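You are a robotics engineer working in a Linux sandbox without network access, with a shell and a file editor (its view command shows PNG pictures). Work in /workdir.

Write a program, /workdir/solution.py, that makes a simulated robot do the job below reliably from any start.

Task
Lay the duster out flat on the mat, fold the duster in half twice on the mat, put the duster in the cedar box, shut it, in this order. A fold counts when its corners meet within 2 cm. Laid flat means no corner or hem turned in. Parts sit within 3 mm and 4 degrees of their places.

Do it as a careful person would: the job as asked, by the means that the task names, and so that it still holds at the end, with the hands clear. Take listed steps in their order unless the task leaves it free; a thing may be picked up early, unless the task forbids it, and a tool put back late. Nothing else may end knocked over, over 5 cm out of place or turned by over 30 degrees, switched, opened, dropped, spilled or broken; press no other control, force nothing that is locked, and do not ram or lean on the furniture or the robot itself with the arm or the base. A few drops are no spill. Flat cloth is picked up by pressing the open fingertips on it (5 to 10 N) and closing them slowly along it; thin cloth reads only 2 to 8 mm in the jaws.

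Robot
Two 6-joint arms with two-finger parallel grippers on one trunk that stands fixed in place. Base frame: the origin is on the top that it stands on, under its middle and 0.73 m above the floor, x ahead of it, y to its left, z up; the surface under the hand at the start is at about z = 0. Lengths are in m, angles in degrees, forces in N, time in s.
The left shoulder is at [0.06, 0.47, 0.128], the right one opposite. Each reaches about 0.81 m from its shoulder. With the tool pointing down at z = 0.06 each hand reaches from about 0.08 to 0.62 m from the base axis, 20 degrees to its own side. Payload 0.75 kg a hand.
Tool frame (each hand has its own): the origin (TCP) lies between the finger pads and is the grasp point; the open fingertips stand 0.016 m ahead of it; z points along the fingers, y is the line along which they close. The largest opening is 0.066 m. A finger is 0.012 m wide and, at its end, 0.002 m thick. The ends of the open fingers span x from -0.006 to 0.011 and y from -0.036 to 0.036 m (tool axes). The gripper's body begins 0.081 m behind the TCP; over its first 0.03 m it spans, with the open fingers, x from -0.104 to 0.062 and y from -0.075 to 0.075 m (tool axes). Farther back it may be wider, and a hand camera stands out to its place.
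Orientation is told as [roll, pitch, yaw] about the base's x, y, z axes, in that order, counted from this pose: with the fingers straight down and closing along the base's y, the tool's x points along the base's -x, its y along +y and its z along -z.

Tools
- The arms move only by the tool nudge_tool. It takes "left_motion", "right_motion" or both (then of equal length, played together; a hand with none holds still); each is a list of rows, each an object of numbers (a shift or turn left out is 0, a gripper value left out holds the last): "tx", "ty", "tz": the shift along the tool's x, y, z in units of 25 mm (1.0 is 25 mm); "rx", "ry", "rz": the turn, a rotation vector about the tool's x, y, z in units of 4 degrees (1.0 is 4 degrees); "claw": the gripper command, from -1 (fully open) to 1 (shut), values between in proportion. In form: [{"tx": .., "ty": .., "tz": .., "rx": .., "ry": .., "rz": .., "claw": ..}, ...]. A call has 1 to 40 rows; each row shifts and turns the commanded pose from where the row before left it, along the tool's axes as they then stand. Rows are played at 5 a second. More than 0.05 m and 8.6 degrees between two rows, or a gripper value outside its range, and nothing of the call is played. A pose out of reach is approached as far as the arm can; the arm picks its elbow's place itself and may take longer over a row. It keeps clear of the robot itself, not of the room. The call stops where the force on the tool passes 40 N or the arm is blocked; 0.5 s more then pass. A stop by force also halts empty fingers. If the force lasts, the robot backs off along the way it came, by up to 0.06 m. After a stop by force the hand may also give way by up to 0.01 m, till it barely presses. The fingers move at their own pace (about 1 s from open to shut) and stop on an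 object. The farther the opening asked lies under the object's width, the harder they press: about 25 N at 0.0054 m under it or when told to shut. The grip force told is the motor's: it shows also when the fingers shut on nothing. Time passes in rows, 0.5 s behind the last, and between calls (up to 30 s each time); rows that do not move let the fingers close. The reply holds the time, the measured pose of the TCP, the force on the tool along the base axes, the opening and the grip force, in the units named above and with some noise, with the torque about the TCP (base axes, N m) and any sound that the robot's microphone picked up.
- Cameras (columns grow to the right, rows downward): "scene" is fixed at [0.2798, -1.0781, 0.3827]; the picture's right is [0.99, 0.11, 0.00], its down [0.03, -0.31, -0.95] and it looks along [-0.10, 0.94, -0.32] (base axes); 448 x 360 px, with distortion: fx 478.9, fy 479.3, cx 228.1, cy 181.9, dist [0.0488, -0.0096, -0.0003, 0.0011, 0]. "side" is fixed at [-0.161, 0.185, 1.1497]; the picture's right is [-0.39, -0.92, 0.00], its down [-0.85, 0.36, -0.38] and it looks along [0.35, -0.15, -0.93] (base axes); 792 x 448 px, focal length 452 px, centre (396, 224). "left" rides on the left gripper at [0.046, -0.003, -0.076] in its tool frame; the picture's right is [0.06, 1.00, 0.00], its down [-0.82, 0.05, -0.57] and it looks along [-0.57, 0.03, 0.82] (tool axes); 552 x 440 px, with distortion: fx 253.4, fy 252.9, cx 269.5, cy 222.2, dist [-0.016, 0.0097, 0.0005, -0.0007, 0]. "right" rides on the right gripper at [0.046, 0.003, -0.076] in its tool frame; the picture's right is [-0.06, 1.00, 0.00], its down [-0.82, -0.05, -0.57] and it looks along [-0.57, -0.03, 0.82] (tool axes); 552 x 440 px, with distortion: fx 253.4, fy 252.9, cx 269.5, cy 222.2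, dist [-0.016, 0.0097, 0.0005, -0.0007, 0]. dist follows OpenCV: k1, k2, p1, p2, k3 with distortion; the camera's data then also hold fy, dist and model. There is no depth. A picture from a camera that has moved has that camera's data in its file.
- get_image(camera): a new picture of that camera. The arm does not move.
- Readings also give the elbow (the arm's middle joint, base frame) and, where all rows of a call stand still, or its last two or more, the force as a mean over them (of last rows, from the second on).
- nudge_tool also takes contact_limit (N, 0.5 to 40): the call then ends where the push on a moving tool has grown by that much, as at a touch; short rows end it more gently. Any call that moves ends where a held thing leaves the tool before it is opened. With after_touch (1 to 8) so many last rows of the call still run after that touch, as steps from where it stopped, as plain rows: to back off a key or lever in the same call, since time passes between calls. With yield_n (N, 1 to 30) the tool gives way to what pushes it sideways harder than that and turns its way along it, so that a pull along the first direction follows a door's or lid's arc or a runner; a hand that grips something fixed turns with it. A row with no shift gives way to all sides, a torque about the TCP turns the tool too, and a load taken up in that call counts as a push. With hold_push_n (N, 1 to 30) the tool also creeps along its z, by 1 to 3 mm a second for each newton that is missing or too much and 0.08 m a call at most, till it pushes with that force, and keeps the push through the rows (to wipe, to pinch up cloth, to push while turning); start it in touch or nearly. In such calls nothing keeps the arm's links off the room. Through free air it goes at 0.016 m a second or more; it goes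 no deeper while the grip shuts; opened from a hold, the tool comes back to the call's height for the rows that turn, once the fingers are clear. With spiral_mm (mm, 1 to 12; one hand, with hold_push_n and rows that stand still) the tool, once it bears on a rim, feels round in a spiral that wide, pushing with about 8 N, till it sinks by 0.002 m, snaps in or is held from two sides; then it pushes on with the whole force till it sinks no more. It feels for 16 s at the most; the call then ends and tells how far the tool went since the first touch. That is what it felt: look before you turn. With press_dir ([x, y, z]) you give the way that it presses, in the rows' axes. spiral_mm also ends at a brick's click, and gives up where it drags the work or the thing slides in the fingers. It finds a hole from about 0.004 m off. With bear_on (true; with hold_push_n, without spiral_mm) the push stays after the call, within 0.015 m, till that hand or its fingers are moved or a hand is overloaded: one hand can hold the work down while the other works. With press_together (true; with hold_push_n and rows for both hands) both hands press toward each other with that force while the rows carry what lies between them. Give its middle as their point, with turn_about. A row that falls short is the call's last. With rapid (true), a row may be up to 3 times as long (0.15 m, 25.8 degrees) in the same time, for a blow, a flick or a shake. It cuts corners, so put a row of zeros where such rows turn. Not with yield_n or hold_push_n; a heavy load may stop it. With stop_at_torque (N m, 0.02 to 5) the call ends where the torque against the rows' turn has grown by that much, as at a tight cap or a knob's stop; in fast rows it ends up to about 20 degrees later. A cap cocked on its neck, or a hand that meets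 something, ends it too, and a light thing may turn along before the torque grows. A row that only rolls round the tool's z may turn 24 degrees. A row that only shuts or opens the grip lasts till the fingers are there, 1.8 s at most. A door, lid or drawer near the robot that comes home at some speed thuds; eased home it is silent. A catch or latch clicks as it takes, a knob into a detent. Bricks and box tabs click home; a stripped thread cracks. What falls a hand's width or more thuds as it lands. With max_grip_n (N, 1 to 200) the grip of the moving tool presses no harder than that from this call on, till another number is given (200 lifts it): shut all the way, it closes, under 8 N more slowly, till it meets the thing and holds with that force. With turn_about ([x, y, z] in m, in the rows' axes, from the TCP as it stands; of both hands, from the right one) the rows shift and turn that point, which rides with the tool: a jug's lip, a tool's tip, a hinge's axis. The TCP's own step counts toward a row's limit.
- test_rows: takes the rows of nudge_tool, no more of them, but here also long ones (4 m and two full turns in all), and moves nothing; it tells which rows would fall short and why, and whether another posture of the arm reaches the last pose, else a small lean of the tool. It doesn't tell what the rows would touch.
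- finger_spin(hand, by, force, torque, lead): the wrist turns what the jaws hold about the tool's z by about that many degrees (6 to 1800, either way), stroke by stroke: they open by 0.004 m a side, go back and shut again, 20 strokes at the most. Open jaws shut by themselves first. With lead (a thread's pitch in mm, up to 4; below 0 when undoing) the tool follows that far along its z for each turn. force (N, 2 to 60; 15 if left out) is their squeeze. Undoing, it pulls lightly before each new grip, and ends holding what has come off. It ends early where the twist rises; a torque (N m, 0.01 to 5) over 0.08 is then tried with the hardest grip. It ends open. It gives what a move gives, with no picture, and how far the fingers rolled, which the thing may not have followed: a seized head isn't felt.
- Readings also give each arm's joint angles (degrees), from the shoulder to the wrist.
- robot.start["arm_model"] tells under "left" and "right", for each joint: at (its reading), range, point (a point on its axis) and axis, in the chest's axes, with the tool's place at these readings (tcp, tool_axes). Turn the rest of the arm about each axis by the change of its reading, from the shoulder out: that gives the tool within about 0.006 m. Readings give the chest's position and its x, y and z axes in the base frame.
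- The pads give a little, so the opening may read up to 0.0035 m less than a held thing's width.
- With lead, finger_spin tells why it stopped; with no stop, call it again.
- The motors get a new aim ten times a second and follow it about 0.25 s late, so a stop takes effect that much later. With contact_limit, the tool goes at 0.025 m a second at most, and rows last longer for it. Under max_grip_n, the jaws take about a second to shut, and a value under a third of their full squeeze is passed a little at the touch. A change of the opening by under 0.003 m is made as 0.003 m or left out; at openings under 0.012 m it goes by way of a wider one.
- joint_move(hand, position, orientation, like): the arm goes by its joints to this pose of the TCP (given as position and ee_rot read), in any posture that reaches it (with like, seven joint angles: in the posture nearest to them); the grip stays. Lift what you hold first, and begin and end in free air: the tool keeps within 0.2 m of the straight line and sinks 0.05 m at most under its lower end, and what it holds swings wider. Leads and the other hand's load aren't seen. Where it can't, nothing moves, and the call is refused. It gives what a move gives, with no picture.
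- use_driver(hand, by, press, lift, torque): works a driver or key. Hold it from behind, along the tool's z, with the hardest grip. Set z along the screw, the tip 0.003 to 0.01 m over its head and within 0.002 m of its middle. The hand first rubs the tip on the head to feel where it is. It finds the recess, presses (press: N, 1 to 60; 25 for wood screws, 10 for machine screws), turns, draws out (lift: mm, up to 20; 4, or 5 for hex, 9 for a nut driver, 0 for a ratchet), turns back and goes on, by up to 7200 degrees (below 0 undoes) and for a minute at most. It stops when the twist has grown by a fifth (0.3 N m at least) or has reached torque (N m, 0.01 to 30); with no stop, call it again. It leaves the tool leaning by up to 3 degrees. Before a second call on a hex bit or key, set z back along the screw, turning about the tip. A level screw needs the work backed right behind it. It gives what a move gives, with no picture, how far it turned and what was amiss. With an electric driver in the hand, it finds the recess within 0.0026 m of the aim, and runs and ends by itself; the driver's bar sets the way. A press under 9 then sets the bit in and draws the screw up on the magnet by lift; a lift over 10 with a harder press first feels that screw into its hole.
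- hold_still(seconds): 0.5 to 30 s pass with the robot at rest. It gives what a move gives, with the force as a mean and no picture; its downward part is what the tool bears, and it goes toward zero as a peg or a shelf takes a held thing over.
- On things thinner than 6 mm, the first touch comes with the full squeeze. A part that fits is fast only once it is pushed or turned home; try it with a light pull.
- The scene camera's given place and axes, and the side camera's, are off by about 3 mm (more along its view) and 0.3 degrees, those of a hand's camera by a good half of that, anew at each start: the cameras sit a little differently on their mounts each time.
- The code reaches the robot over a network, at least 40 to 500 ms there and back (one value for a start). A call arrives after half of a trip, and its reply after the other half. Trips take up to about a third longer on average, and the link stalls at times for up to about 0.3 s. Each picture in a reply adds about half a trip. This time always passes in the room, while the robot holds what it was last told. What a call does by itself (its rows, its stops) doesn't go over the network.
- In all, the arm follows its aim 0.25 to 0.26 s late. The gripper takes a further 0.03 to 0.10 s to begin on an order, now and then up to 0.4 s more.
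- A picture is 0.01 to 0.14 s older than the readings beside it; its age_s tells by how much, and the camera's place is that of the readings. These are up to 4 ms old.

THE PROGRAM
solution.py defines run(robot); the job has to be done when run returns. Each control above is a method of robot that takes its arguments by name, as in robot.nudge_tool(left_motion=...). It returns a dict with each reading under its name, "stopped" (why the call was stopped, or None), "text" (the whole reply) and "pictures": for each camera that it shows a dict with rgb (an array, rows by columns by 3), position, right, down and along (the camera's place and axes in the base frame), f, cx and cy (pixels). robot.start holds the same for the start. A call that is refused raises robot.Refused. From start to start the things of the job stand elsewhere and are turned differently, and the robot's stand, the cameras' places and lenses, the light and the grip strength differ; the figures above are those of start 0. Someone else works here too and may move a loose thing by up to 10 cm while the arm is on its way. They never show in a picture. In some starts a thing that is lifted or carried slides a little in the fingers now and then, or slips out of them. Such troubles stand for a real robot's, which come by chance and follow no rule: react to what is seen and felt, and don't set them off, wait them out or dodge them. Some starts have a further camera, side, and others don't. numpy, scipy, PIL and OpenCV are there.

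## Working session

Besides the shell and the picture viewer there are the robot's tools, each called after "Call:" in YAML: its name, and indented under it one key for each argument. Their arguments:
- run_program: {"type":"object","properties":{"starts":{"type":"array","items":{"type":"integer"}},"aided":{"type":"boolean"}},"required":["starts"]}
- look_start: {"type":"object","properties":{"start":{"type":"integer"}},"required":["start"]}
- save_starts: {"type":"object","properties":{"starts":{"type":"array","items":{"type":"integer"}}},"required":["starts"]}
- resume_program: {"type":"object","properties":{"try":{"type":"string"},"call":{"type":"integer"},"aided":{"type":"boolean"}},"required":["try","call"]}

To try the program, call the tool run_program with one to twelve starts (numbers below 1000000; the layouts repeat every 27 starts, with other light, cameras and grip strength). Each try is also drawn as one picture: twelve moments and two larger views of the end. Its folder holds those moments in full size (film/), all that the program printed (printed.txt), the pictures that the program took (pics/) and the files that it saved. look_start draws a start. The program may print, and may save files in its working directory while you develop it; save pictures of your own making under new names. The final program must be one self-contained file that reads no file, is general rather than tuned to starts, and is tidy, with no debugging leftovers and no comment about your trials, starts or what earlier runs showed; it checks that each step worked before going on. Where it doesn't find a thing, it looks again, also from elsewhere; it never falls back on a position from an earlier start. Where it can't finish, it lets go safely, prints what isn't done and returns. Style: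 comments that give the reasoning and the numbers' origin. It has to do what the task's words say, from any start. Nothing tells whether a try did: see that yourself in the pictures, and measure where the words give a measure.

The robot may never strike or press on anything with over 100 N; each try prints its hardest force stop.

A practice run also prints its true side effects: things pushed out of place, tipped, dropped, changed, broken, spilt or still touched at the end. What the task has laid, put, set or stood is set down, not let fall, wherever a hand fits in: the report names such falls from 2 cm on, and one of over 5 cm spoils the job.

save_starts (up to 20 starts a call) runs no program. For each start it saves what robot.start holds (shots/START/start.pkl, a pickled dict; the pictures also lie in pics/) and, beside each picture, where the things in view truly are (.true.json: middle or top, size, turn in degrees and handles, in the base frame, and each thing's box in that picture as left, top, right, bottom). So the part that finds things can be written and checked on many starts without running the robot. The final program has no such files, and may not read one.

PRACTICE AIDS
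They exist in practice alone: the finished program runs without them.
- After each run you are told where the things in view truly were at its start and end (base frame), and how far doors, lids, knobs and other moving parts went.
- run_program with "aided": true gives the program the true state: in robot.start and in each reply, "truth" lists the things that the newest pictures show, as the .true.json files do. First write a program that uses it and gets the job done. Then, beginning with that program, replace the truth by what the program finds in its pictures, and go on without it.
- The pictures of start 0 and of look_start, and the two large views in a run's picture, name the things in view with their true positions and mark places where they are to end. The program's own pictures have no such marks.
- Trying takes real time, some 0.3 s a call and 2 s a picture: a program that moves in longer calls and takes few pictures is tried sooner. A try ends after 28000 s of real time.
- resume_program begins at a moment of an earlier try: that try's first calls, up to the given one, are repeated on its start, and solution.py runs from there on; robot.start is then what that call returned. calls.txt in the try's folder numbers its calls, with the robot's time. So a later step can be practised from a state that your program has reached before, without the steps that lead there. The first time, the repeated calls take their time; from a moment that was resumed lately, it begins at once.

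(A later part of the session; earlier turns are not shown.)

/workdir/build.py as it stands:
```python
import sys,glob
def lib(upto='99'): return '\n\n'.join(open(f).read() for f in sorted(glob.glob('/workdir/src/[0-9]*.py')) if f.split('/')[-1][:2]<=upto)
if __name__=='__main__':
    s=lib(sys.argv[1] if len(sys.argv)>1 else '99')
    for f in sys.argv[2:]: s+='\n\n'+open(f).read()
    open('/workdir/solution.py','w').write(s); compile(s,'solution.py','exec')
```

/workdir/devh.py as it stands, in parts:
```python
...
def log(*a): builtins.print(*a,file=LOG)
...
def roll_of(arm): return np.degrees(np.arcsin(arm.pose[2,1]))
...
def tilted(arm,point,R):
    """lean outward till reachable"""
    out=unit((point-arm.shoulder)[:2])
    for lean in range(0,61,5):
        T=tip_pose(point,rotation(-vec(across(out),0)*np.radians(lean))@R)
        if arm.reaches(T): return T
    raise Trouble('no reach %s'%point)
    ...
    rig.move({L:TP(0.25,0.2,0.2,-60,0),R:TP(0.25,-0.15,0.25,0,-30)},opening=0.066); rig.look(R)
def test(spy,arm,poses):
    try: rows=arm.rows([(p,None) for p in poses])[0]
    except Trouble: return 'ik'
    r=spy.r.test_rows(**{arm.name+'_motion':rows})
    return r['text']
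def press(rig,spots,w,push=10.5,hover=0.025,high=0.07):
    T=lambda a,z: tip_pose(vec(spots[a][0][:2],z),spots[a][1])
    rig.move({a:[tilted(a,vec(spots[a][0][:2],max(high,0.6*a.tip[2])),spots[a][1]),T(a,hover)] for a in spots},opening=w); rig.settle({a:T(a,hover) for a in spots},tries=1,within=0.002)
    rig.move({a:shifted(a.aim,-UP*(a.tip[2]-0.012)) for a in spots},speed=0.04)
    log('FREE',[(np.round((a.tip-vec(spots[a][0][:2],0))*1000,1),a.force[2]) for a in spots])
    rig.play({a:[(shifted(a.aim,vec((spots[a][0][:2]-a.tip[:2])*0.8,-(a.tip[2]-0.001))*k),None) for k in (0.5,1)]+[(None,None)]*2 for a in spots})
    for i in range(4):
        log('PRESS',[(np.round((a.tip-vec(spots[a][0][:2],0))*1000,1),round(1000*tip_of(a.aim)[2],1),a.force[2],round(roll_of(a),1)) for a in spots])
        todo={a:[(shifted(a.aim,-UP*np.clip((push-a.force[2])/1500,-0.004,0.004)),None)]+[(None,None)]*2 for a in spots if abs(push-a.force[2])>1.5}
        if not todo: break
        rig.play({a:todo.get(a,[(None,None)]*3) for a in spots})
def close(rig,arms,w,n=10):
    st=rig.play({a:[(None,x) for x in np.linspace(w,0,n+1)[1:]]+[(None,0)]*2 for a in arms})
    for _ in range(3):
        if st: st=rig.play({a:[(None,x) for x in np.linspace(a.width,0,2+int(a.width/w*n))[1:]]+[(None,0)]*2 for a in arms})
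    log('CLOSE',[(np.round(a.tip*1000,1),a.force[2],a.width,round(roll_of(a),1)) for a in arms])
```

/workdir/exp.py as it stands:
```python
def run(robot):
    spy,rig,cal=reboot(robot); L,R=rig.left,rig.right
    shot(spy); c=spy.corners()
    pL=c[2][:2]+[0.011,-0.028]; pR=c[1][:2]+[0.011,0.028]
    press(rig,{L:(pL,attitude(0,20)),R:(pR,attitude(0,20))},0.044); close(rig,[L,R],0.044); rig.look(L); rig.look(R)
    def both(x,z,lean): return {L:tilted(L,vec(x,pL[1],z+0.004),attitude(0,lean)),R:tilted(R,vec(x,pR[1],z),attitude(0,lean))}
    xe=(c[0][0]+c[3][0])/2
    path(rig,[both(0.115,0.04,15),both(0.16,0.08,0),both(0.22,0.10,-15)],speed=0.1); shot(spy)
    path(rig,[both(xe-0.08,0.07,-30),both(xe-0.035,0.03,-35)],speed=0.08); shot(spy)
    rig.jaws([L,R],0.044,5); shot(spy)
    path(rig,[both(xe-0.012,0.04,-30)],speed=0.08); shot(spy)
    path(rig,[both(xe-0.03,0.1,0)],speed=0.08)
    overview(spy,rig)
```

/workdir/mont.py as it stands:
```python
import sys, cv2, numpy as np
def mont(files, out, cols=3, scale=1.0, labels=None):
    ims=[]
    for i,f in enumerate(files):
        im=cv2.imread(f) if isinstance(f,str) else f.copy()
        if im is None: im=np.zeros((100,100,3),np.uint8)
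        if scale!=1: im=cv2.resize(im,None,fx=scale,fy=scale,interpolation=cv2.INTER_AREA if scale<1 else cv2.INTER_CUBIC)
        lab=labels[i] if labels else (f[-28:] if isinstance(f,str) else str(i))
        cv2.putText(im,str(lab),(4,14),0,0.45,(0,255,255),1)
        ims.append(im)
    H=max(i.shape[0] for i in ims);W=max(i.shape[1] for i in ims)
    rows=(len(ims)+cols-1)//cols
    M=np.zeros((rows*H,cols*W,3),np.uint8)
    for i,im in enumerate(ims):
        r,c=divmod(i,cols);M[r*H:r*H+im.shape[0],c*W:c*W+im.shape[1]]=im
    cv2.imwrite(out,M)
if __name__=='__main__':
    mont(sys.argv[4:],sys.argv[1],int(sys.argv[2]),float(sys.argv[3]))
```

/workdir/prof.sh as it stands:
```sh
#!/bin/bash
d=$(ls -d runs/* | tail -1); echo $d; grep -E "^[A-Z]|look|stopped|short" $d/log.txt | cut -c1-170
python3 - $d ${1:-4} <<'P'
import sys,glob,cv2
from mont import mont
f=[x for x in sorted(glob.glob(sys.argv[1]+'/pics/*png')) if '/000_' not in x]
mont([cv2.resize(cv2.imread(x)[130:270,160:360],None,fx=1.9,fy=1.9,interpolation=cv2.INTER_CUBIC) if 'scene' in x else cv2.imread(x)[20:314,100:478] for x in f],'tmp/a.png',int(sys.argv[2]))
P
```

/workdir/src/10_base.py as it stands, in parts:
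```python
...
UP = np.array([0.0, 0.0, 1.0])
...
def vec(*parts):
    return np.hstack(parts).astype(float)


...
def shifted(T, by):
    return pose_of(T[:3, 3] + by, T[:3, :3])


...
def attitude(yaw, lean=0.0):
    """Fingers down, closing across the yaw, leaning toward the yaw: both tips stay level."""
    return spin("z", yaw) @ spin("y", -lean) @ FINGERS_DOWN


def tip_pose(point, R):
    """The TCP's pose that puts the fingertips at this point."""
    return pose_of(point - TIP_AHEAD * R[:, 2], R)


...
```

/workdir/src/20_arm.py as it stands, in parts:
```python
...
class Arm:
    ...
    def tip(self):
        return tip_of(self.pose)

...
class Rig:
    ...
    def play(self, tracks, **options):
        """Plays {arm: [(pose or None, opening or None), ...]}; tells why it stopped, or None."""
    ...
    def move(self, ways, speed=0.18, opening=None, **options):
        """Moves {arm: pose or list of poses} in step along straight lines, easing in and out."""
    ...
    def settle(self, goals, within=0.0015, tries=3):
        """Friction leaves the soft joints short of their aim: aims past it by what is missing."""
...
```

```bash
cd /workdir; sed -i 's/\[130:270,150:330\]/[130:270,160:360]/; s/fx=2.1,fy=2.1/fx=1.9,fy=1.9/' prof.sh; ./prof.sh 4
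```

```text
runs/023_start0
 #1 look 1 scene  ([[0.362, -0.275, 0.009], [0.09, -0.271, 0.001], [0.094, 0.0, 0.007], [0.362, -0.006, 0.001]], 0.99, 0.01)
 #4 t200.4 l 4 [0.0956, -0.0293, 0.0348] [-0.5, -19.5, -1.4] F [0.1, 11.5, 2.0] w 0.0439 0.0   ["left hand out of reach, approached as far as the arm can: row 2 (row 2: t
 #4 t200.4 r 4 [0.0972, -0.2395, 0.0353] [1.1, -20.8, -2.0] F [0.0, 1.5, 4.8] w 0.0439 0.1   ["left hand out of reach, approached as far as the arm can: row 2 (row 2: the
FREE [(array([ 0.8,  2.4, 22. ]), np.float64(2.0)), (array([ 0.7,  0.5, 19. ]), np.float64(4.8))]
 #5 t201.3 l 4 [0.0956, -0.0294, 0.0348] [-0.5, -19.5, -1.5] F [0.3, 10.5, 0.9] w 0.0439 0.0   ["left hand out of reach, approached as far as the arm can: row 1 (row 1: t
 #5 t201.3 r 4 [0.0967, -0.2396, 0.0265] [1.1, -20.8, -2.2] F [-1.0, 1.8, 4.8] w 0.0439 0.1   ["left hand out of reach, approached as far as the arm can: row 1 (row 1: th
PRESS [(array([ 0.8,  2.3, 22. ]), np.float64(22.0), np.float64(0.9), np.float64(0.4)), (array([ 0.3,  0.4, 10.3]), np.float64(10.3), np.float64(4.8), np.float64(0.1))]
 #6 t202.2 l 3 [0.0956, -0.0295, 0.0347] [-0.5, -19.5, -1.6] F [0.6, 9.7, 1.6] w 0.0439 0.0   ["left hand out of reach, approached as far as the arm can: row 1 (row 1: th
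 #6 t202.2 r 3 [0.0967, -0.2398, 0.0227] [1.1, -20.8, -2.1] F [-0.7, 1.7, 4.7] w 0.0439 0.1   ["left hand out of reach, approached as far as the arm can: row 1 (row 1: th
PRESS [(array([ 0.8,  2.2, 21.9]), np.float64(21.9), np.float64(1.6), np.float64(0.4)), (array([0.4, 0.2, 6.5]), np.float64(6.5), np.float64(4.7), np.float64(0.1))]
 #7 t203.1 l 3 [0.0957, -0.0296, 0.0347] [-0.4, -19.5, -1.6] F [0.2, 11.0, 1.8] w 0.0439 0.0   ["left hand out of reach, approached as far as the arm can: row 1 (row 1: t
 #7 t203.1 r 3 [0.0968, -0.2398, 0.0191] [1.1, -20.8, -2.0] F [-0.6, 0.9, 6.9] w 0.0439 0.0   ["left hand out of reach, approached as far as the arm can: row 1 (row 1: th
PRESS [(array([ 0.9,  2.1, 21.9]), np.float64(21.9), np.float64(1.8), np.float64(0.5)), (array([0.6, 0.3, 2.9]), np.float64(2.9), np.float64(6.9), np.float64(0.1))]
 #8 t204.0 l 3 [0.0957, -0.0296, 0.0345] [-0.4, -19.5, -1.6] F [0.0, 8.6, 1.3] w 0.0439 0.1   ["left hand out of reach, approached as far as the arm can: row 1 (row 1: th
 #8 t204.0 r 3 [0.0972, -0.2387, 0.0187] [1.3, -21.0, -1.7] F [-1.5, -1.1, 19.6] w 0.0442 0.8   ["left hand out of reach, approached as far as the arm can: row 1 (row 1: 
PRESS [(array([ 0.9,  2.1, 21.7]), np.float64(21.7), np.float64(1.3), np.float64(0.5)), (array([1. , 1.4, 2.5]), np.float64(2.5), np.float64(19.6), np.float64(0.3))]
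 #9 t204.9 l 3 [0.0957, -0.0296, 0.0345] [-0.4, -19.5, -1.6] F [1.0, 9.1, 1.2] w 0.0439 0.1   ["left hand out of reach, approached as far as the arm can: row 1 (row 1: th
 #9 t204.9 r 3 [0.0971, -0.2388, 0.0188] [1.2, -21.0, -1.6] F [-1.3, 2.0, 3.8] w 0.0442 0.6   ["left hand out of reach, approached as far as the arm can: row 1 (row 1: th
CLOSE [(array([103.4, -25. ,  21.3]), np.float64(1.92), 0.0, np.float64(0.6)), (array([  99.7, -241.3,    2.9]), np.float64(3.25), 0.0029, np.float64(0.2))]
 #11 look 2 left  ([[0.363, -0.275, 0.009], [0.089, -0.254, 0.001], [0.079, -0.017, 0.006], [0.352, -0.006, 0.001]], 0.95, 0.017)
 #12 look 3 right  ([[0.363, -0.275, 0.009], [0.089, -0.254, 0.001], [0.079, -0.017, 0.006], [0.352, -0.006, 0.001]], 0.95, 0.017)
 #14 look 4 scene  ([[0.388, -0.268, 0.009], [0.201, -0.253, 0.086], [0.087, -0.097, 0.004], [0.338, -0.005, 0.001]], 0.76, 0.112)
 #16 look 5 scene  ([[0.399, -0.269, 0.008], [0.304, -0.259, 0.022], [0.128, -0.145, 0.006], [0.334, -0.008, 0.001]], 0.62, 0.043)
 #18 look 6 scene  ([[0.399, -0.269, 0.008], [0.33, -0.282, 0.009], [0.127, -0.147, 0.006], [0.334, -0.008, 0.001]], 0.63, 0.028)
 #20 look 7 scene  ([[0.399, -0.269, 0.008], [0.33, -0.282, 0.009], [0.127, -0.147, 0.006], [0.334, -0.008, 0.001]], 0.63, 0.028)
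 #23 look 8 right  ([[0.399, -0.269, 0.008], [0.33, -0.282, 0.009], [0.127, -0.147, 0.006], [0.334, -0.008, 0.001]], 0.63, 0.028)
```

View /workdir/tmp/a.png

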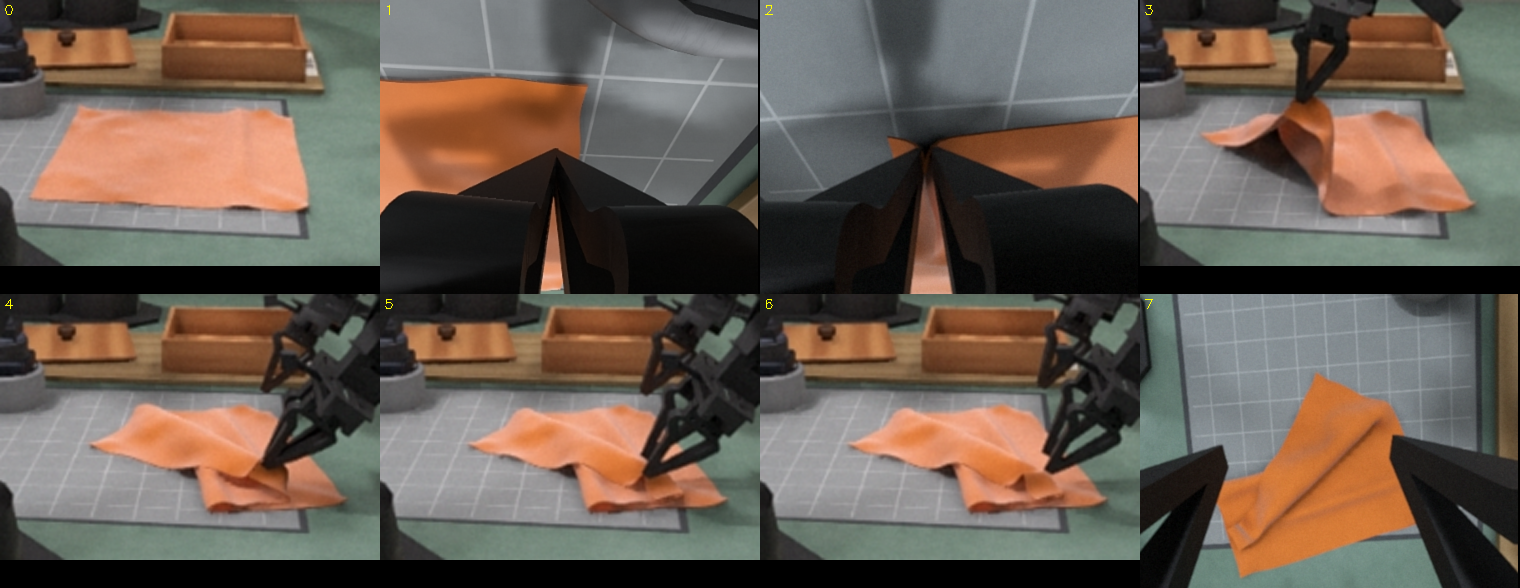

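```bash
cd /workdir; python3 - <<'E'
s=open('/workdir/devh.py').read()
a=s.index('def press('); b=s.index('def close(')
s=s[:a]+'''def press(rig,spots,w,push=6,hover=0.03,high=0.07):
    T=lambda a,z: tip_pose(vec(spots[a][0][:2],z),spots[a][1])
    rig.move({a:[tilted(a,vec(spots[a][0][:2],max(high,0.6*a.tip[2])),spots[a][1]),T(a,hover)] for a in spots},opening=w); rig.settle({a:T(a,hover) for a in spots},tries=1,within=0.002)
    rig.play({a:[(shifted(a.aim,-UP*(a.tip[2]-0.014)*k),None) for k in (0.4,0.8,1)]+[(None,None)]*3 for a in spots})
    f0={a:a.force[2] for a in spots}
    corner={a:0.001+0.008*np.sqrt(1-spots[a][1][2,2]**2) for a in spots}
    rig.play({a:[(shifted(a.aim,vec((spots[a][0][:2]-a.tip[:2])*0.8,-(a.tip[2]-corner[a]+0.0005))*k),None) for k in (0.6,1)]+[(None,None)]*3 for a in spots})
    for i in range(6):
        log('PRESS',[(np.round((a.tip-vec(spots[a][0][:2],0))*1000,1).tolist(),round(float(a.force[2]-f0[a]),1),round(float(roll_of(a)),1)) for a in spots])
        todo={a:[(shifted(a.aim,-UP*np.clip((push-a.force[2]+f0[a])/3000,0,0.002)),None)]+[(None,None)]*3 for a in spots if push-a.force[2]+f0[a]>1.5}
        if not todo: break
        rig.play({a:todo.get(a,[(None,None)]*4) for a in spots})
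'''+s[b:]
s=s.replace("log('CLOSE',[(np.round(a.tip*1000,1),a.force[2],a.width,round(roll_of(a),1)) for a in arms])","log('CLOSE',[(np.round(a.tip*1000,1).tolist(),float(a.force[2]),a.width) for a in arms])")
open('/workdir/devh.py','w').write(s)
s=open('/workdir/exp.py').read()
s=s.replace('attitude(0,20)','attitude(0,12)').replace('both(0.115,0.04,15)','both(0.12,0.04,10)')
open('/workdir/exp.py','w').write(s)
E
python3 build.py 40 devh.py exp.py
```

```text
(no output)
```

Call:
resume_program:
  try: "016_start0"
  call: 98
  aided: true

```text
start 0: the program ran to its end; ended at 230 s after 24 calls; force stops 0; side effects: none; picture: runs/024_start0/film.png
truly, at the start (base frame, m): duster middle [0.336, -0.489, 0.015], its own corners [[0.339, -0.611, 0.025], [0.289, -0.561, 0.018], [0.284, -0.347, 0.003], [0.419, -0.525, 0.023]], 36% lying open; mat top [0.158, -0.131, 0.0], turned 90.0 degrees; duster box top [0.288, 0.204, 0.017], turned -180.0 degrees; cedar lid middle [0.04, 0.225, 0.027], turned -79.0 degrees; cedar box middle [0.288, 0.204, 0.035], turned -90.0 degrees; cedar box job board middle [0.183, 0.204, 0.006], turned -90.0 degrees
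truly, at the end (base frame, m): duster middle [0.274, -0.164, 0.006], its own corners [[0.384, -0.278, 0.008], [0.314, -0.281, 0.009], [0.131, -0.136, 0.004], [0.343, -0.012, 0.001]], 62% lying open; mat top [0.158, -0.131, 0.0], turned 90.0 degrees; duster box top [0.288, 0.204, 0.017], turned -180.0 degrees; cedar lid middle [0.04, 0.225, 0.027], turned -79.0 degrees; cedar box middle [0.288, 0.204, 0.035], turned -90.0 degrees; cedar box job board middle [0.183, 0.204, 0.006], turned -90.0 degrees
```

```bash
cd /workdir; ./prof.sh 4
```

```text
runs/024_start0
 #1 look 1 scene  ([[0.362, -0.275, 0.009], [0.09, -0.271, 0.001], [0.094, 0.0, 0.007], [0.362, -0.006, 0.001]], 0.99, 0.01)
PRESS [([-0.1, -2.1, 4.4], 3.0, 0.0), ([0.2, 1.0, 2.8], 0.4, 0.3)]
PRESS [([0.0, -2.4, 4.3], 6.0, -0.1), ([0.2, 1.1, 1.6], 2.8, 0.3)]
PRESS [([-0.1, -2.4, 4.3], 6.2, -0.1), ([0.2, 1.3, 1.4], 7.9, 0.4)]
 #8 t208.3 l 12 [0.0974, -0.0391, 0.0187] [-2.6, -11.6, -0.9] F [-0.21, 0.35, 7.74] w 0.019 0.4  stopped in row 6 (left hand): the held thing left the tool; the commanded
 #8 t208.3 r 12 [0.0987, -0.2335, 0.019] [2.5, -13.1, -2.9] F [0.54, 1.47, 10.01] w 0.0156 1.6  stopped in row 6 (left hand): the held thing left the tool; the commanded 
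 #9 t209.4 l 7 [0.0966, -0.0401, 0.0197] [-2.9, -11.6, -0.7] F [0.01, -4.17, -0.58] w 0.0101 4.2  stopped in row 2 (left hand): the held thing left the tool; the commande
 #9 t209.4 r 7 [0.0983, -0.2307, 0.0198] [3.1, -13.0, -3.1] F [0.65, 3.73, -0.06] w 0.0091 3.9  stopped in row 2 (left hand): the held thing left the tool; the commanded 
 #10 t210.7 l 5 [0.0966, -0.0396, 0.0198] [-2.7, -11.6, -0.7] F [0.06, -0.31, 0.18] w 0.0065 0.1  stopped in row 1 (right hand): the held thing left the tool; the command
 #10 t210.7 r 5 [0.0983, -0.2305, 0.0199] [3.1, -12.9, -3.1] F [0.37, -1.41, 0.45] w 0.0062 0.2  stopped in row 1 (right hand): the held thing left the tool; the commande
CLOSE [([100.9, -34.2, 5.8], 0.34, 0.0), ([98.1, -230.5, 3.6], -0.32, 0.0023)]
 #12 look 2 left  ([[0.353, -0.281, 0.009], [0.085, -0.246, 0.001], [0.101, -0.034, 0.001], [0.36, -0.01, 0.001]], 0.94, 0.019)
 #13 look 3 right  ([[0.353, -0.281, 0.009], [0.085, -0.246, 0.001], [0.101, -0.034, 0.001], [0.36, -0.01, 0.001]], 0.94, 0.019)
 #15 look 4 scene  ([[0.372, -0.277, 0.009], [0.198, -0.247, 0.087], [0.096, -0.095, 0.004], [0.346, -0.01, 0.001]], 0.73, 0.11)
 #17 look 5 scene  ([[0.384, -0.278, 0.008], [0.301, -0.252, 0.025], [0.131, -0.136, 0.004], [0.343, -0.012, 0.001]], 0.62, 0.038)
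 #19 look 6 scene  ([[0.384, -0.278, 0.008], [0.314, -0.281, 0.009], [0.131, -0.136, 0.004], [0.343, -0.012, 0.001]], 0.62, 0.028)
 #21 look 7 scene  ([[0.384, -0.278, 0.008], [0.314, -0.281, 0.009], [0.131, -0.136, 0.004], [0.343, -0.012, 0.001]], 0.62, 0.028)
 #24 look 8 right  ([[0.384, -0.278, 0.008], [0.314, -0.281, 0.009], [0.131, -0.136, 0.004], [0.343, -0.012, 0.001]], 0.62, 0.028)
```

View /workdir/tmp/a.png

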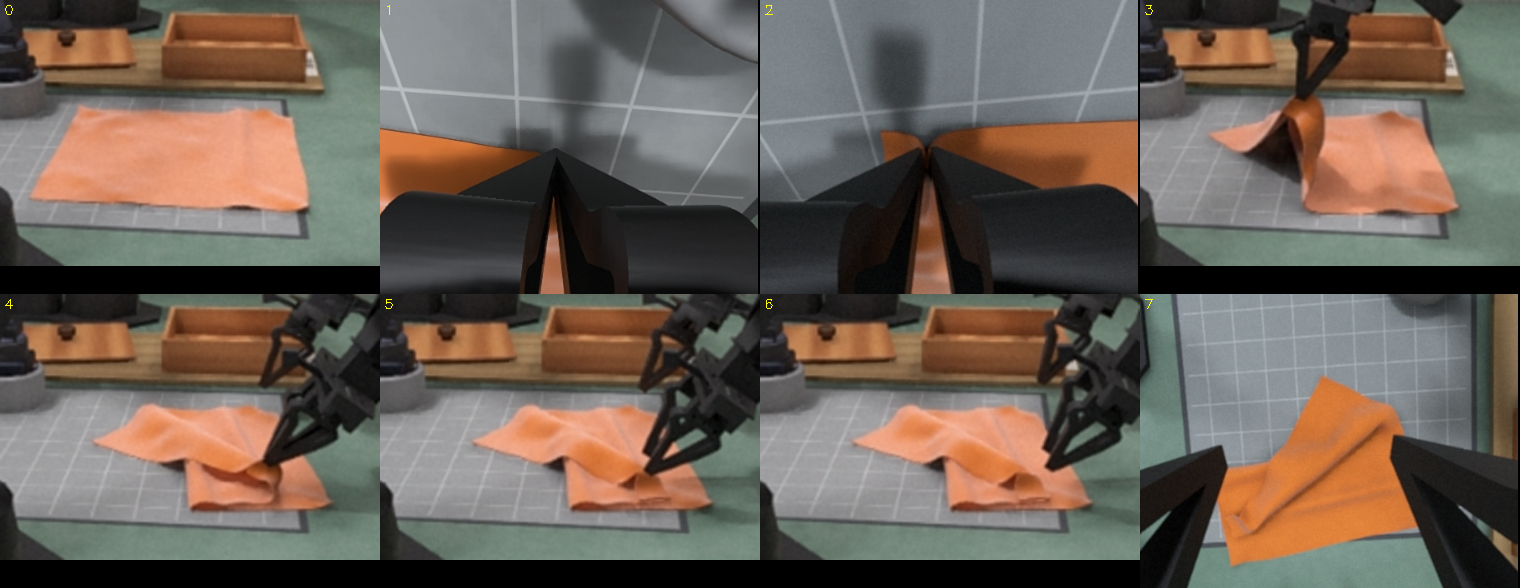

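```bash
cd /workdir; python3 - <<'E'
s=open('/workdir/devh.py').read()
a=s.index('def close('); b=s.index('def test(') if s.index('def test(')>a else len(s)
s=s[:a]+'''def close(rig,inward,w,n=10):
    """inward {arm: unit xy vector (or zero)}"""
    aims={a:a.aim for a in inward}
    for _ in range(5):
        now=min(w,max(a.width for a in inward)); ws=list(np.linspace(now,0,2+int(now/w*(n-1)))[1:])+[0,0]
        st=rig.play({a:[(shifted(aims[a],vec(inward[a],0)*(w-max(x-0.003,0.003))/2),x) for x in ws] for a in inward})
        if not st: break
    log('CLOSE',[(np.round(a.tip*1000,1).tolist(),float(a.force[2]),a.width,round(float(roll_of(a)),1)) for a in inward])
'''+s[b:]
open('/workdir/devh.py','w').write(s)
s=open('/workdir/exp.py').read()
s=s.replace("close(rig,[L,R],0.044);","close(rig,{L:vec(0,-1),R:vec(0,1)},0.044); pL=L.tip; pR=R.tip; assert min(L.width,R.width)>0.001;")
open('/workdir/exp.py','w').write(s)
E
python3 build.py 40 devh.py exp.py; sed -n 103,106p runs/024_start0/calls.txt
```

```text
103 202.7 s nudge_tool
104 204.2 s nudge_tool
105 205.7 s nudge_tool
106 208.3 s nudge_tool
```

Call:
resume_program:
  try: "016_start0"
  call: 98
  aided: true

```text
start 0: the program ran to its end; ended at 228 s after 20 calls; force stops 0; side effects: none; picture: runs/025_start0/film.png
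truly, at the start (base frame, m): duster middle [0.336, -0.489, 0.015], its own corners [[0.339, -0.611, 0.025], [0.289, -0.561, 0.018], [0.284, -0.347, 0.003], [0.419, -0.525, 0.023]], 36% lying open; mat top [0.158, -0.131, 0.0], turned 90.0 degrees; duster box top [0.288, 0.204, 0.017], turned -180.0 degrees; cedar lid middle [0.04, 0.225, 0.027], turned -79.0 degrees; cedar box middle [0.288, 0.204, 0.035], turned -90.0 degrees; cedar box job board middle [0.183, 0.204, 0.006], turned -90.0 degrees
truly, at the end (base frame, m): duster middle [0.307, -0.139, 0.006], its own corners [[0.365, -0.276, 0.008], [0.296, -0.249, 0.017], [0.312, -0.024, 0.028], [0.367, -0.007, 0.001]], 44% lying open; mat top [0.158, -0.131, 0.0], turned 90.0 degrees; duster box top [0.288, 0.204, 0.017], turned -180.0 degrees; cedar lid middle [0.04, 0.225, 0.027], turned -79.0 degrees; cedar box middle [0.288, 0.204, 0.035], turned -90.0 degrees; cedar box job board middle [0.183, 0.204, 0.006], turned -90.0 degrees
```

```bash
cd /workdir; ./prof.sh 4
```

```text
runs/025_start0
 #1 look 1 scene  ([[0.362, -0.275, 0.009], [0.09, -0.271, 0.001], [0.094, 0.0, 0.007], [0.362, -0.006, 0.001]], 0.99, 0.01)
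PRESS [([0.1, -2.1, 4.4], 3.8, -0.2), ([0.4, 0.7, 2.4], 0.3, 0.4)]
PRESS [([0.1, -2.2, 4.5], 6.2, -0.2), ([0.4, 0.9, 1.5], 6.0, 0.5)]
CLOSE [([103.3, -47.3, 4.3], 6.76, 0.0026, -0.1), ([99.2, -221.3, 1.4], 10.01, 0.0026, 0.3)]
 #8 look 2 left  ([[0.358, -0.277, 0.008], [0.089, -0.235, 0.001], [0.092, -0.038, 0.001], [0.361, -0.006, 0.001]], 0.93, 0.018)
 #9 look 3 right  ([[0.358, -0.277, 0.008], [0.089, -0.235, 0.001], [0.092, -0.038, 0.001], [0.361, -0.006, 0.001]], 0.93, 0.018)
 #11 look 4 scene  ([[0.361, -0.275, 0.009], [0.205, -0.231, 0.09], [0.207, -0.032, 0.102], [0.362, -0.006, 0.001]], 0.56, 0.121)
 #13 look 5 scene  ([[0.364, -0.276, 0.009], [0.305, -0.23, 0.024], [0.31, -0.035, 0.028], [0.365, -0.007, 0.001]], 0.44, 0.05)
 #15 look 6 scene  ([[0.365, -0.276, 0.008], [0.296, -0.249, 0.017], [0.312, -0.024, 0.028], [0.367, -0.007, 0.001]], 0.44, 0.042)
 #17 look 7 scene  ([[0.365, -0.276, 0.008], [0.296, -0.249, 0.017], [0.312, -0.024, 0.028], [0.367, -0.007, 0.001]], 0.44, 0.042)
 #20 look 8 right  ([[0.365, -0.276, 0.008], [0.296, -0.249, 0.017], [0.312, -0.024, 0.028], [0.367, -0.007, 0.001]], 0.44, 0.042)
```

View /workdir/tmp/a.png

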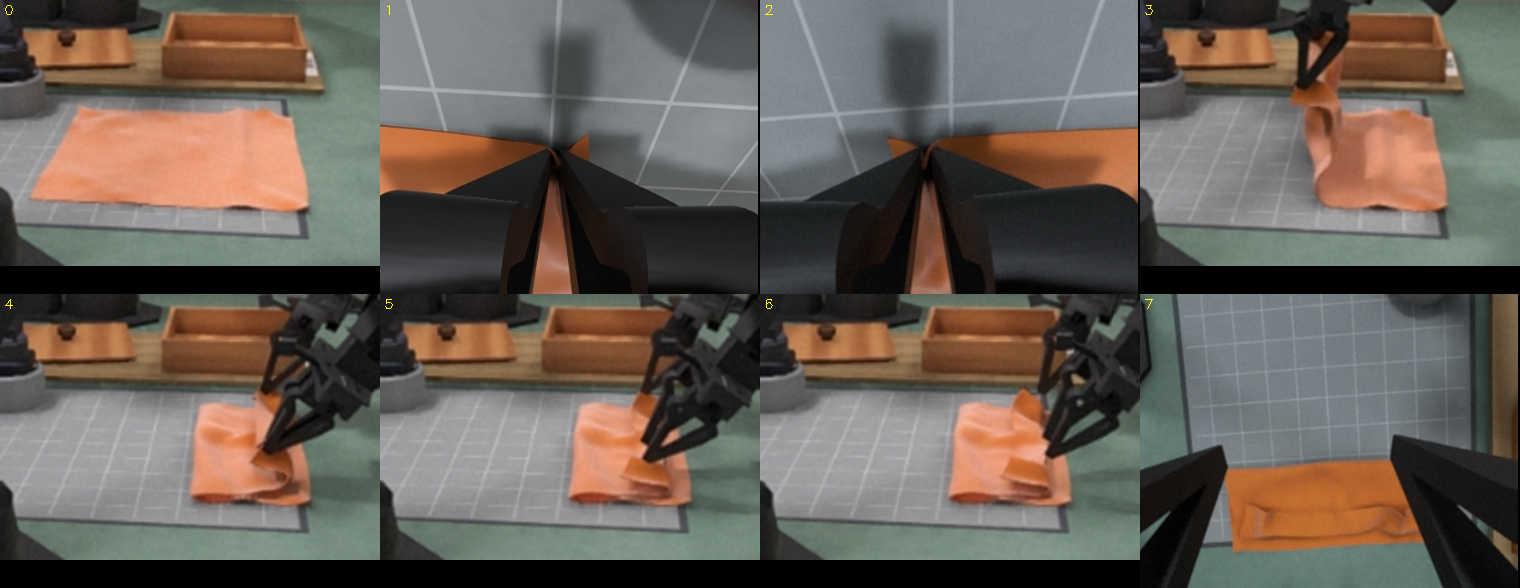

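```bash
cd /workdir && ls && wc -l src/*.py devh.py exp.py build.py && cat build.py && cat src/10_base.py src/20_arm.py
```

```text
__pycache__
build.py
cal.py
calfit.py
crop.py
dev.py
devh.py
exp.py
lag.py
last.sh
mont.py
off.py
pics
prof.sh
runs
shots
show.sh
solution.py
src
start0
t1.py
tmp
   93 src/10_base.py
  198 src/20_arm.py
   85 src/30_view.py
  173 src/40_mat.py
  122 devh.py
   13 exp.py
    6 build.py
  690 total
import sys,glob
def lib(upto='99'): return '\n\n'.join(open(f).read() for f in sorted(glob.glob('/workdir/src/[0-9]*.py')) if f.split('/')[-1][:2]<=upto)
if __name__=='__main__':
    s=lib(sys.argv[1] if len(sys.argv)>1 else '99')
    for f in sys.argv[2:]: s+='\n\n'+open(f).read()
    open('/workdir/solution.py','w').write(s); compile(s,'solution.py','exec')
import cv2
import numpy as np
from scipy import ndimage
from scipy.optimize import least_squares

# ---------------------------------------------------------------- geometry

UP = np.array([0.0, 0.0, 1.0])
FINGERS_DOWN = np.diag([-1.0, 1.0, -1.0])   # the tool's axes at roll = pitch = yaw = 0
TIP_AHEAD = 0.016                           # fingertips ahead of the TCP
FULL_OPENING = 0.066


class Trouble(Exception):
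    """A step cannot be carried out as planned."""


def vec(*parts):
    return np.hstack(parts).astype(float)


def norm(v):
    return float(np.linalg.norm(v))


def unit(v):
    return np.asarray(v, float) / max(norm(v), 1e-12)


def heading(degrees):
    return vec(np.cos(np.radians(degrees)), np.sin(np.radians(degrees)))


def bearing(v):
    return float(np.degrees(np.arctan2(v[1], v[0])))


def across(v):
    """The level vector a quarter turn to the left of v."""
    return vec(-v[1], v[0])


def wrap(angle, period=360.0):
    return (angle + period / 2) % period - period / 2


def rotation(rotvec):
    return cv2.Rodrigues(np.asarray(rotvec, float))[0]


def rotvec_of(R):
    axis = 0.5 * vec(R[2, 1] - R[1, 2], R[0, 2] - R[2, 0], R[1, 0] - R[0, 1])
    cosine = (np.trace(R) - 1) / 2
    if cosine < -0.99:
        return cv2.Rodrigues(np.ascontiguousarray(R))[0].ravel()
    return unit(axis) * np.arctan2(norm(axis), cosine)


def spin(axis, degrees):
    return rotation(np.eye(3)["xyz".index(axis)] * np.radians(degrees))


def pose_of(position, R):
    T = np.eye(4)
    T[:3, :3], T[:3, 3] = R, position
    return T


def inverse(T):
    return pose_of(-T[:3, :3].T @ T[:3, 3], T[:3, :3].T)


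def shifted(T, by):
    return pose_of(T[:3, 3] + by, T[:3, :3])


def between(A, B, share):
    turn = rotvec_of(A[:3, :3].T @ B[:3, :3])
    return pose_of(A[:3, 3] + share * (B[:3, 3] - A[:3, 3]), A[:3, :3] @ rotation(share * turn))


def attitude(yaw, lean=0.0):
    """Fingers down, closing across the yaw, leaning toward the yaw: both tips stay level."""
    return spin("z", yaw) @ spin("y", -lean) @ FINGERS_DOWN


def tip_pose(point, R):
    """The TCP's pose that puts the fingertips at this point."""
    return pose_of(point - TIP_AHEAD * R[:, 2], R)


def tip_of(T):
    return T[:3, 3] + TIP_AHEAD * T[:3, 2]
# ---------------------------------------------------------------- the arms

# Spread of an arm's errors: six joint offsets (rad), then the shift of its foot, the shift of
# its camera on the mount (m) and the camera's turn (rad).  The sizes are those of the data sheet:
# some millimetres and 2 to 6 degrees at the tool, mostly from the light wrist joints.
ERROR_SPREAD = vec(np.radians([0.5, 0.5, 0.5, 2.5, 2.5, 3.5]), [0.006] * 3, [0.002] * 3,
                   np.radians([0.2] * 3))


class Arm:
    """One arm: its readings, its kinematics and its calibration.

    Poses are true ones, in the frame that the mat's grid fixes, unless they are called 'read'.
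    """

    def __init__(self, name, start):
        model = start["arm_model"][name]
        chest = pose_of(start["chest position"], np.array(start["chest axes"]).T)
        self.name = name
        self.joints = [i for i, axis in enumerate(model["axis"]) if any(axis)]
        self.axes = [unit(chest[:3, :3] @ model["axis"][i]) for i in self.joints]
        self.points = [(chest @ vec(model["point"][i], 1))[:3] for i in self.joints]
        self.rest_angles = np.radians(model["at"])[self.joints]
        self.limits = np.radians(model["range"])[self.joints]
        left, _, right = np.linalg.svd(np.array(model["tool_axes"]).T)
        self.rest_pose = chest @ pose_of(model["tcp"], left @ right)
        self.shoulder = self.points[1]
        self.errors = np.zeros(len(ERROR_SPREAD))
        self.update(start)
        self.forget_command()

    def update(self, reply):
        roll, pitch, yaw = reply[self.name + "_ee_rot"]
        R = spin("z", yaw) @ spin("y", pitch) @ spin("x", roll) @ FINGERS_DOWN
        self.read_pose = pose_of(reply[self.name + "_position"], R)
        self.angles = np.radians(reply[self.name + "_joint angles"])[self.joints]
        self.width = reply[self.name + "_width"]
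        self.force = vec(reply.get(self.name + "_mean force", reply[self.name + "_ft_force"]))

    def forget_command(self):
        """After a stop or a regulated push the robot goes on from where the tool is."""
        self.command, self.command_angles = self.read_pose, self.angles

    def chain(self, angles):
        """The tool's pose at these joint angles, and the Jacobian there."""
        T, axes, points = np.eye(4), [], []
        for axis, point, change in zip(self.axes, self.points, angles - self.rest_angles):
            axes.append(T[:3, :3] @ axis)
            points.append(T[:3, :3] @ point + T[:3, 3])
            R = rotation(axis * change)
            T = T @ pose_of(point - R @ point, R)
        T = T @ self.rest_pose
        return T, np.hstack([np.cross(axes, T[:3, 3] - points), axes]).T

    def correction(self, angles, errors=None):
        """What turns a read pose at these joint readings into the true one."""
        errors = self.errors if errors is None else errors
        true = shifted(self.chain(angles + errors[:6])[0], errors[6:9])
        return true @ inverse(self.chain(angles)[0])

    def camera_pose(self, angles, told, errors=None):
        errors = self.errors if errors is None else errors
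        return self.correction(angles, errors) @ told @ pose_of(errors[9:12], rotation(errors[12:]))

    @property
    def pose(self):
        return self.correction(self.angles) @ self.read_pose

    @property
    def aim(self):
        return self.correction(self.command_angles) @ self.command

    @property
    def tip(self):
        return tip_of(self.pose)

    def solve(self, pose, near=None, margin=2.0):
        """Joint readings that truly give this pose, or None if it is out of reach."""
        goal = shifted(pose, -self.errors[6:9])
        if near is None:
            near = self.posture_toward(pose)
        angles = near + self.errors[:6]
        for _ in range(40):
            T, J = self.chain(angles)
            miss = vec(goal[:3, 3] - T[:3, 3], rotvec_of(goal[:3, :3] @ T[:3, :3].T))
            if norm(miss) < 2e-5:
                angles = angles - self.errors[:6]
                room = np.minimum(angles - self.limits[:, 0], self.limits[:, 1] - angles)
                # A nearly straight elbow can neither feel nor hold a height.
                bent = angles[2] > np.radians(15 + margin)
                return angles if bent and room.min() > np.radians(margin) else None
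            step = np.linalg.solve(J.T @ J + 1e-6 * np.eye(6), J.T @ miss)
            angles = angles + step * min(1.0, 0.4 / np.abs(step).max())
        return None

    def posture_toward(self, pose):
        """An elbow-up posture that faces this pose, as a first guess for solve."""
        facing = bearing(pose[:3, 3] - self.shoulder)
        roll = wrap(bearing(pose[:3, 1]) - 90 - facing)
        sense = np.sign(self.axes[0][2])
        return np.radians([sense * facing, 15, 90, 0, 75, -sense * roll])

    def reaches(self, pose, margin=6.0):
        return self.solve(pose, margin=margin) is not None

    def rows(self, track):
        """Rows for a list of (pose, opening), and the command that they leave."""
        rows, command, angles = [], self.command, self.command_angles
        for pose, opening in track:
            if pose is not None:
                angles = self.solve(pose, angles, margin=0.5)
                if angles is None:
                    raise Trouble(f"the {self.name} arm does not reach {np.round(pose[:3, 3], 3)}")
            goal = command if pose is None else inverse(self.correction(angles)) @ pose
            step = inverse(command) @ goal
            amounts = vec(step[:3, 3] / 0.025, np.degrees(rotvec_of(step[:3, :3])) / 4)
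            rows.append(dict(zip(("tx", "ty", "tz", "rx", "ry", "rz"), amounts.round(5).tolist())))
            if opening is not None:
                rows[-1]["claw"] = float(np.clip(1 - 2 * opening / FULL_OPENING, -1, 1))
            command = goal
        return rows, command, angles


class Rig:
    """Both arms and the cameras."""

    ROWS_PER_SECOND = 5
    MOST_ROWS = 40

    def __init__(self, robot):
        self.robot = robot
        self.left, self.right = Arm("left", robot.start), Arm("right", robot.start)
        self.arms = (self.left, self.right)

    def other(self, arm):
        return self.left if arm is self.right else self.right

    def take(self, reply):
        for arm in self.arms:
            arm.update(reply)
        return reply

    def play(self, tracks, **options):
        """Plays {arm: [(pose or None, opening or None), ...]}; tells why it stopped, or None."""
        count = max(len(track) for track in tracks.values())
        tracks = {arm: track + [(None, None)] * (count - len(track)) for arm, track in tracks.items()}
        if count > self.MOST_ROWS:
            for arm, track in tracks.items():
                arm.rows(track)             # nothing moves unless all of it is within reach
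        for first in range(0, count, self.MOST_ROWS):
            plans = {arm: arm.rows(track[first:first + self.MOST_ROWS]) for arm, track in tracks.items()}
            motions = {arm.name + "_motion": plan[0] for arm, plan in plans.items()}
            reply = self.take(self.robot.nudge_tool(**motions, **options))
            stopped = reply["stopped"] or ("out of reach" if "out of reach" in reply["text"] else None)
            for arm, (_, command, angles) in plans.items():
                arm.command, arm.command_angles = command, angles
                if stopped or "hold_push_n" in options:
                    arm.forget_command()
            if stopped:
                return stopped
        return None

    def move(self, ways, speed=0.18, opening=None, **options):
        """Moves {arm: pose or list of poses} in step along straight lines, easing in and out."""
        ways = {arm: [arm.aim] + (way if isinstance(way, list) else [way]) for arm, way in ways.items()}
        times = [0.0]
        for leg in range(len(next(iter(ways.values()))) - 1):
            steps = [inverse(way[leg]) @ way[leg + 1] for way in ways.values()]
            # 38 degrees a second stays under the 8.6 degrees that a row may turn.
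            times.append(times[-1] + max(1e-4, *(max(norm(step[:3, 3]) / speed,
                         np.degrees(norm(rotvec_of(step[:3, :3]))) / 38) for step in steps)))
        count = int(np.ceil(times[-1] * self.ROWS_PER_SECOND + 1.5))
        pace = np.minimum(1, np.minimum(np.arange(count) + 1, count - np.arange(count)) / 2)
        moments = np.cumsum(pace) / pace.sum() * times[-1]
        places = np.interp(moments, times, np.arange(len(times)))
        legs = np.minimum(places.astype(int), len(times) - 2)
        tracks = {arm: [(between(way[leg], way[leg + 1], place - leg), opening)
                        for leg, place in zip(legs, places)] for arm, way in ways.items()}
        return self.play(tracks, **options)

    def settle(self, goals, within=0.0015, tries=3):
        """Friction leaves the soft joints short of their aim: aims past it by what is missing."""
        for _ in range(tries):
            misses = {arm: (goal[:3, 3] - arm.pose[:3, 3], goal[:3, :3] @ arm.pose[:3, :3].T)
                      for arm, goal in goals.items()}
            tracks = {arm: [(pose_of(arm.aim[:3, 3] + shift, turn @ arm.aim[:3, :3]), None), (None, None)]
                      for arm, (shift, turn) in misses.items()
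                      if max(norm(shift), 0.2 * norm(rotvec_of(turn))) > within}
            if not tracks:
                return
            self.play(tracks)

    def jaws(self, arms, opening, rows=2, **options):
        return self.play({arm: [(None, opening)] * rows for arm in arms}, **options)

    def look(self, arm):
        picture = self.robot.get_image(camera=arm.name)["pictures"][arm.name]
        return View(picture, arm)
```

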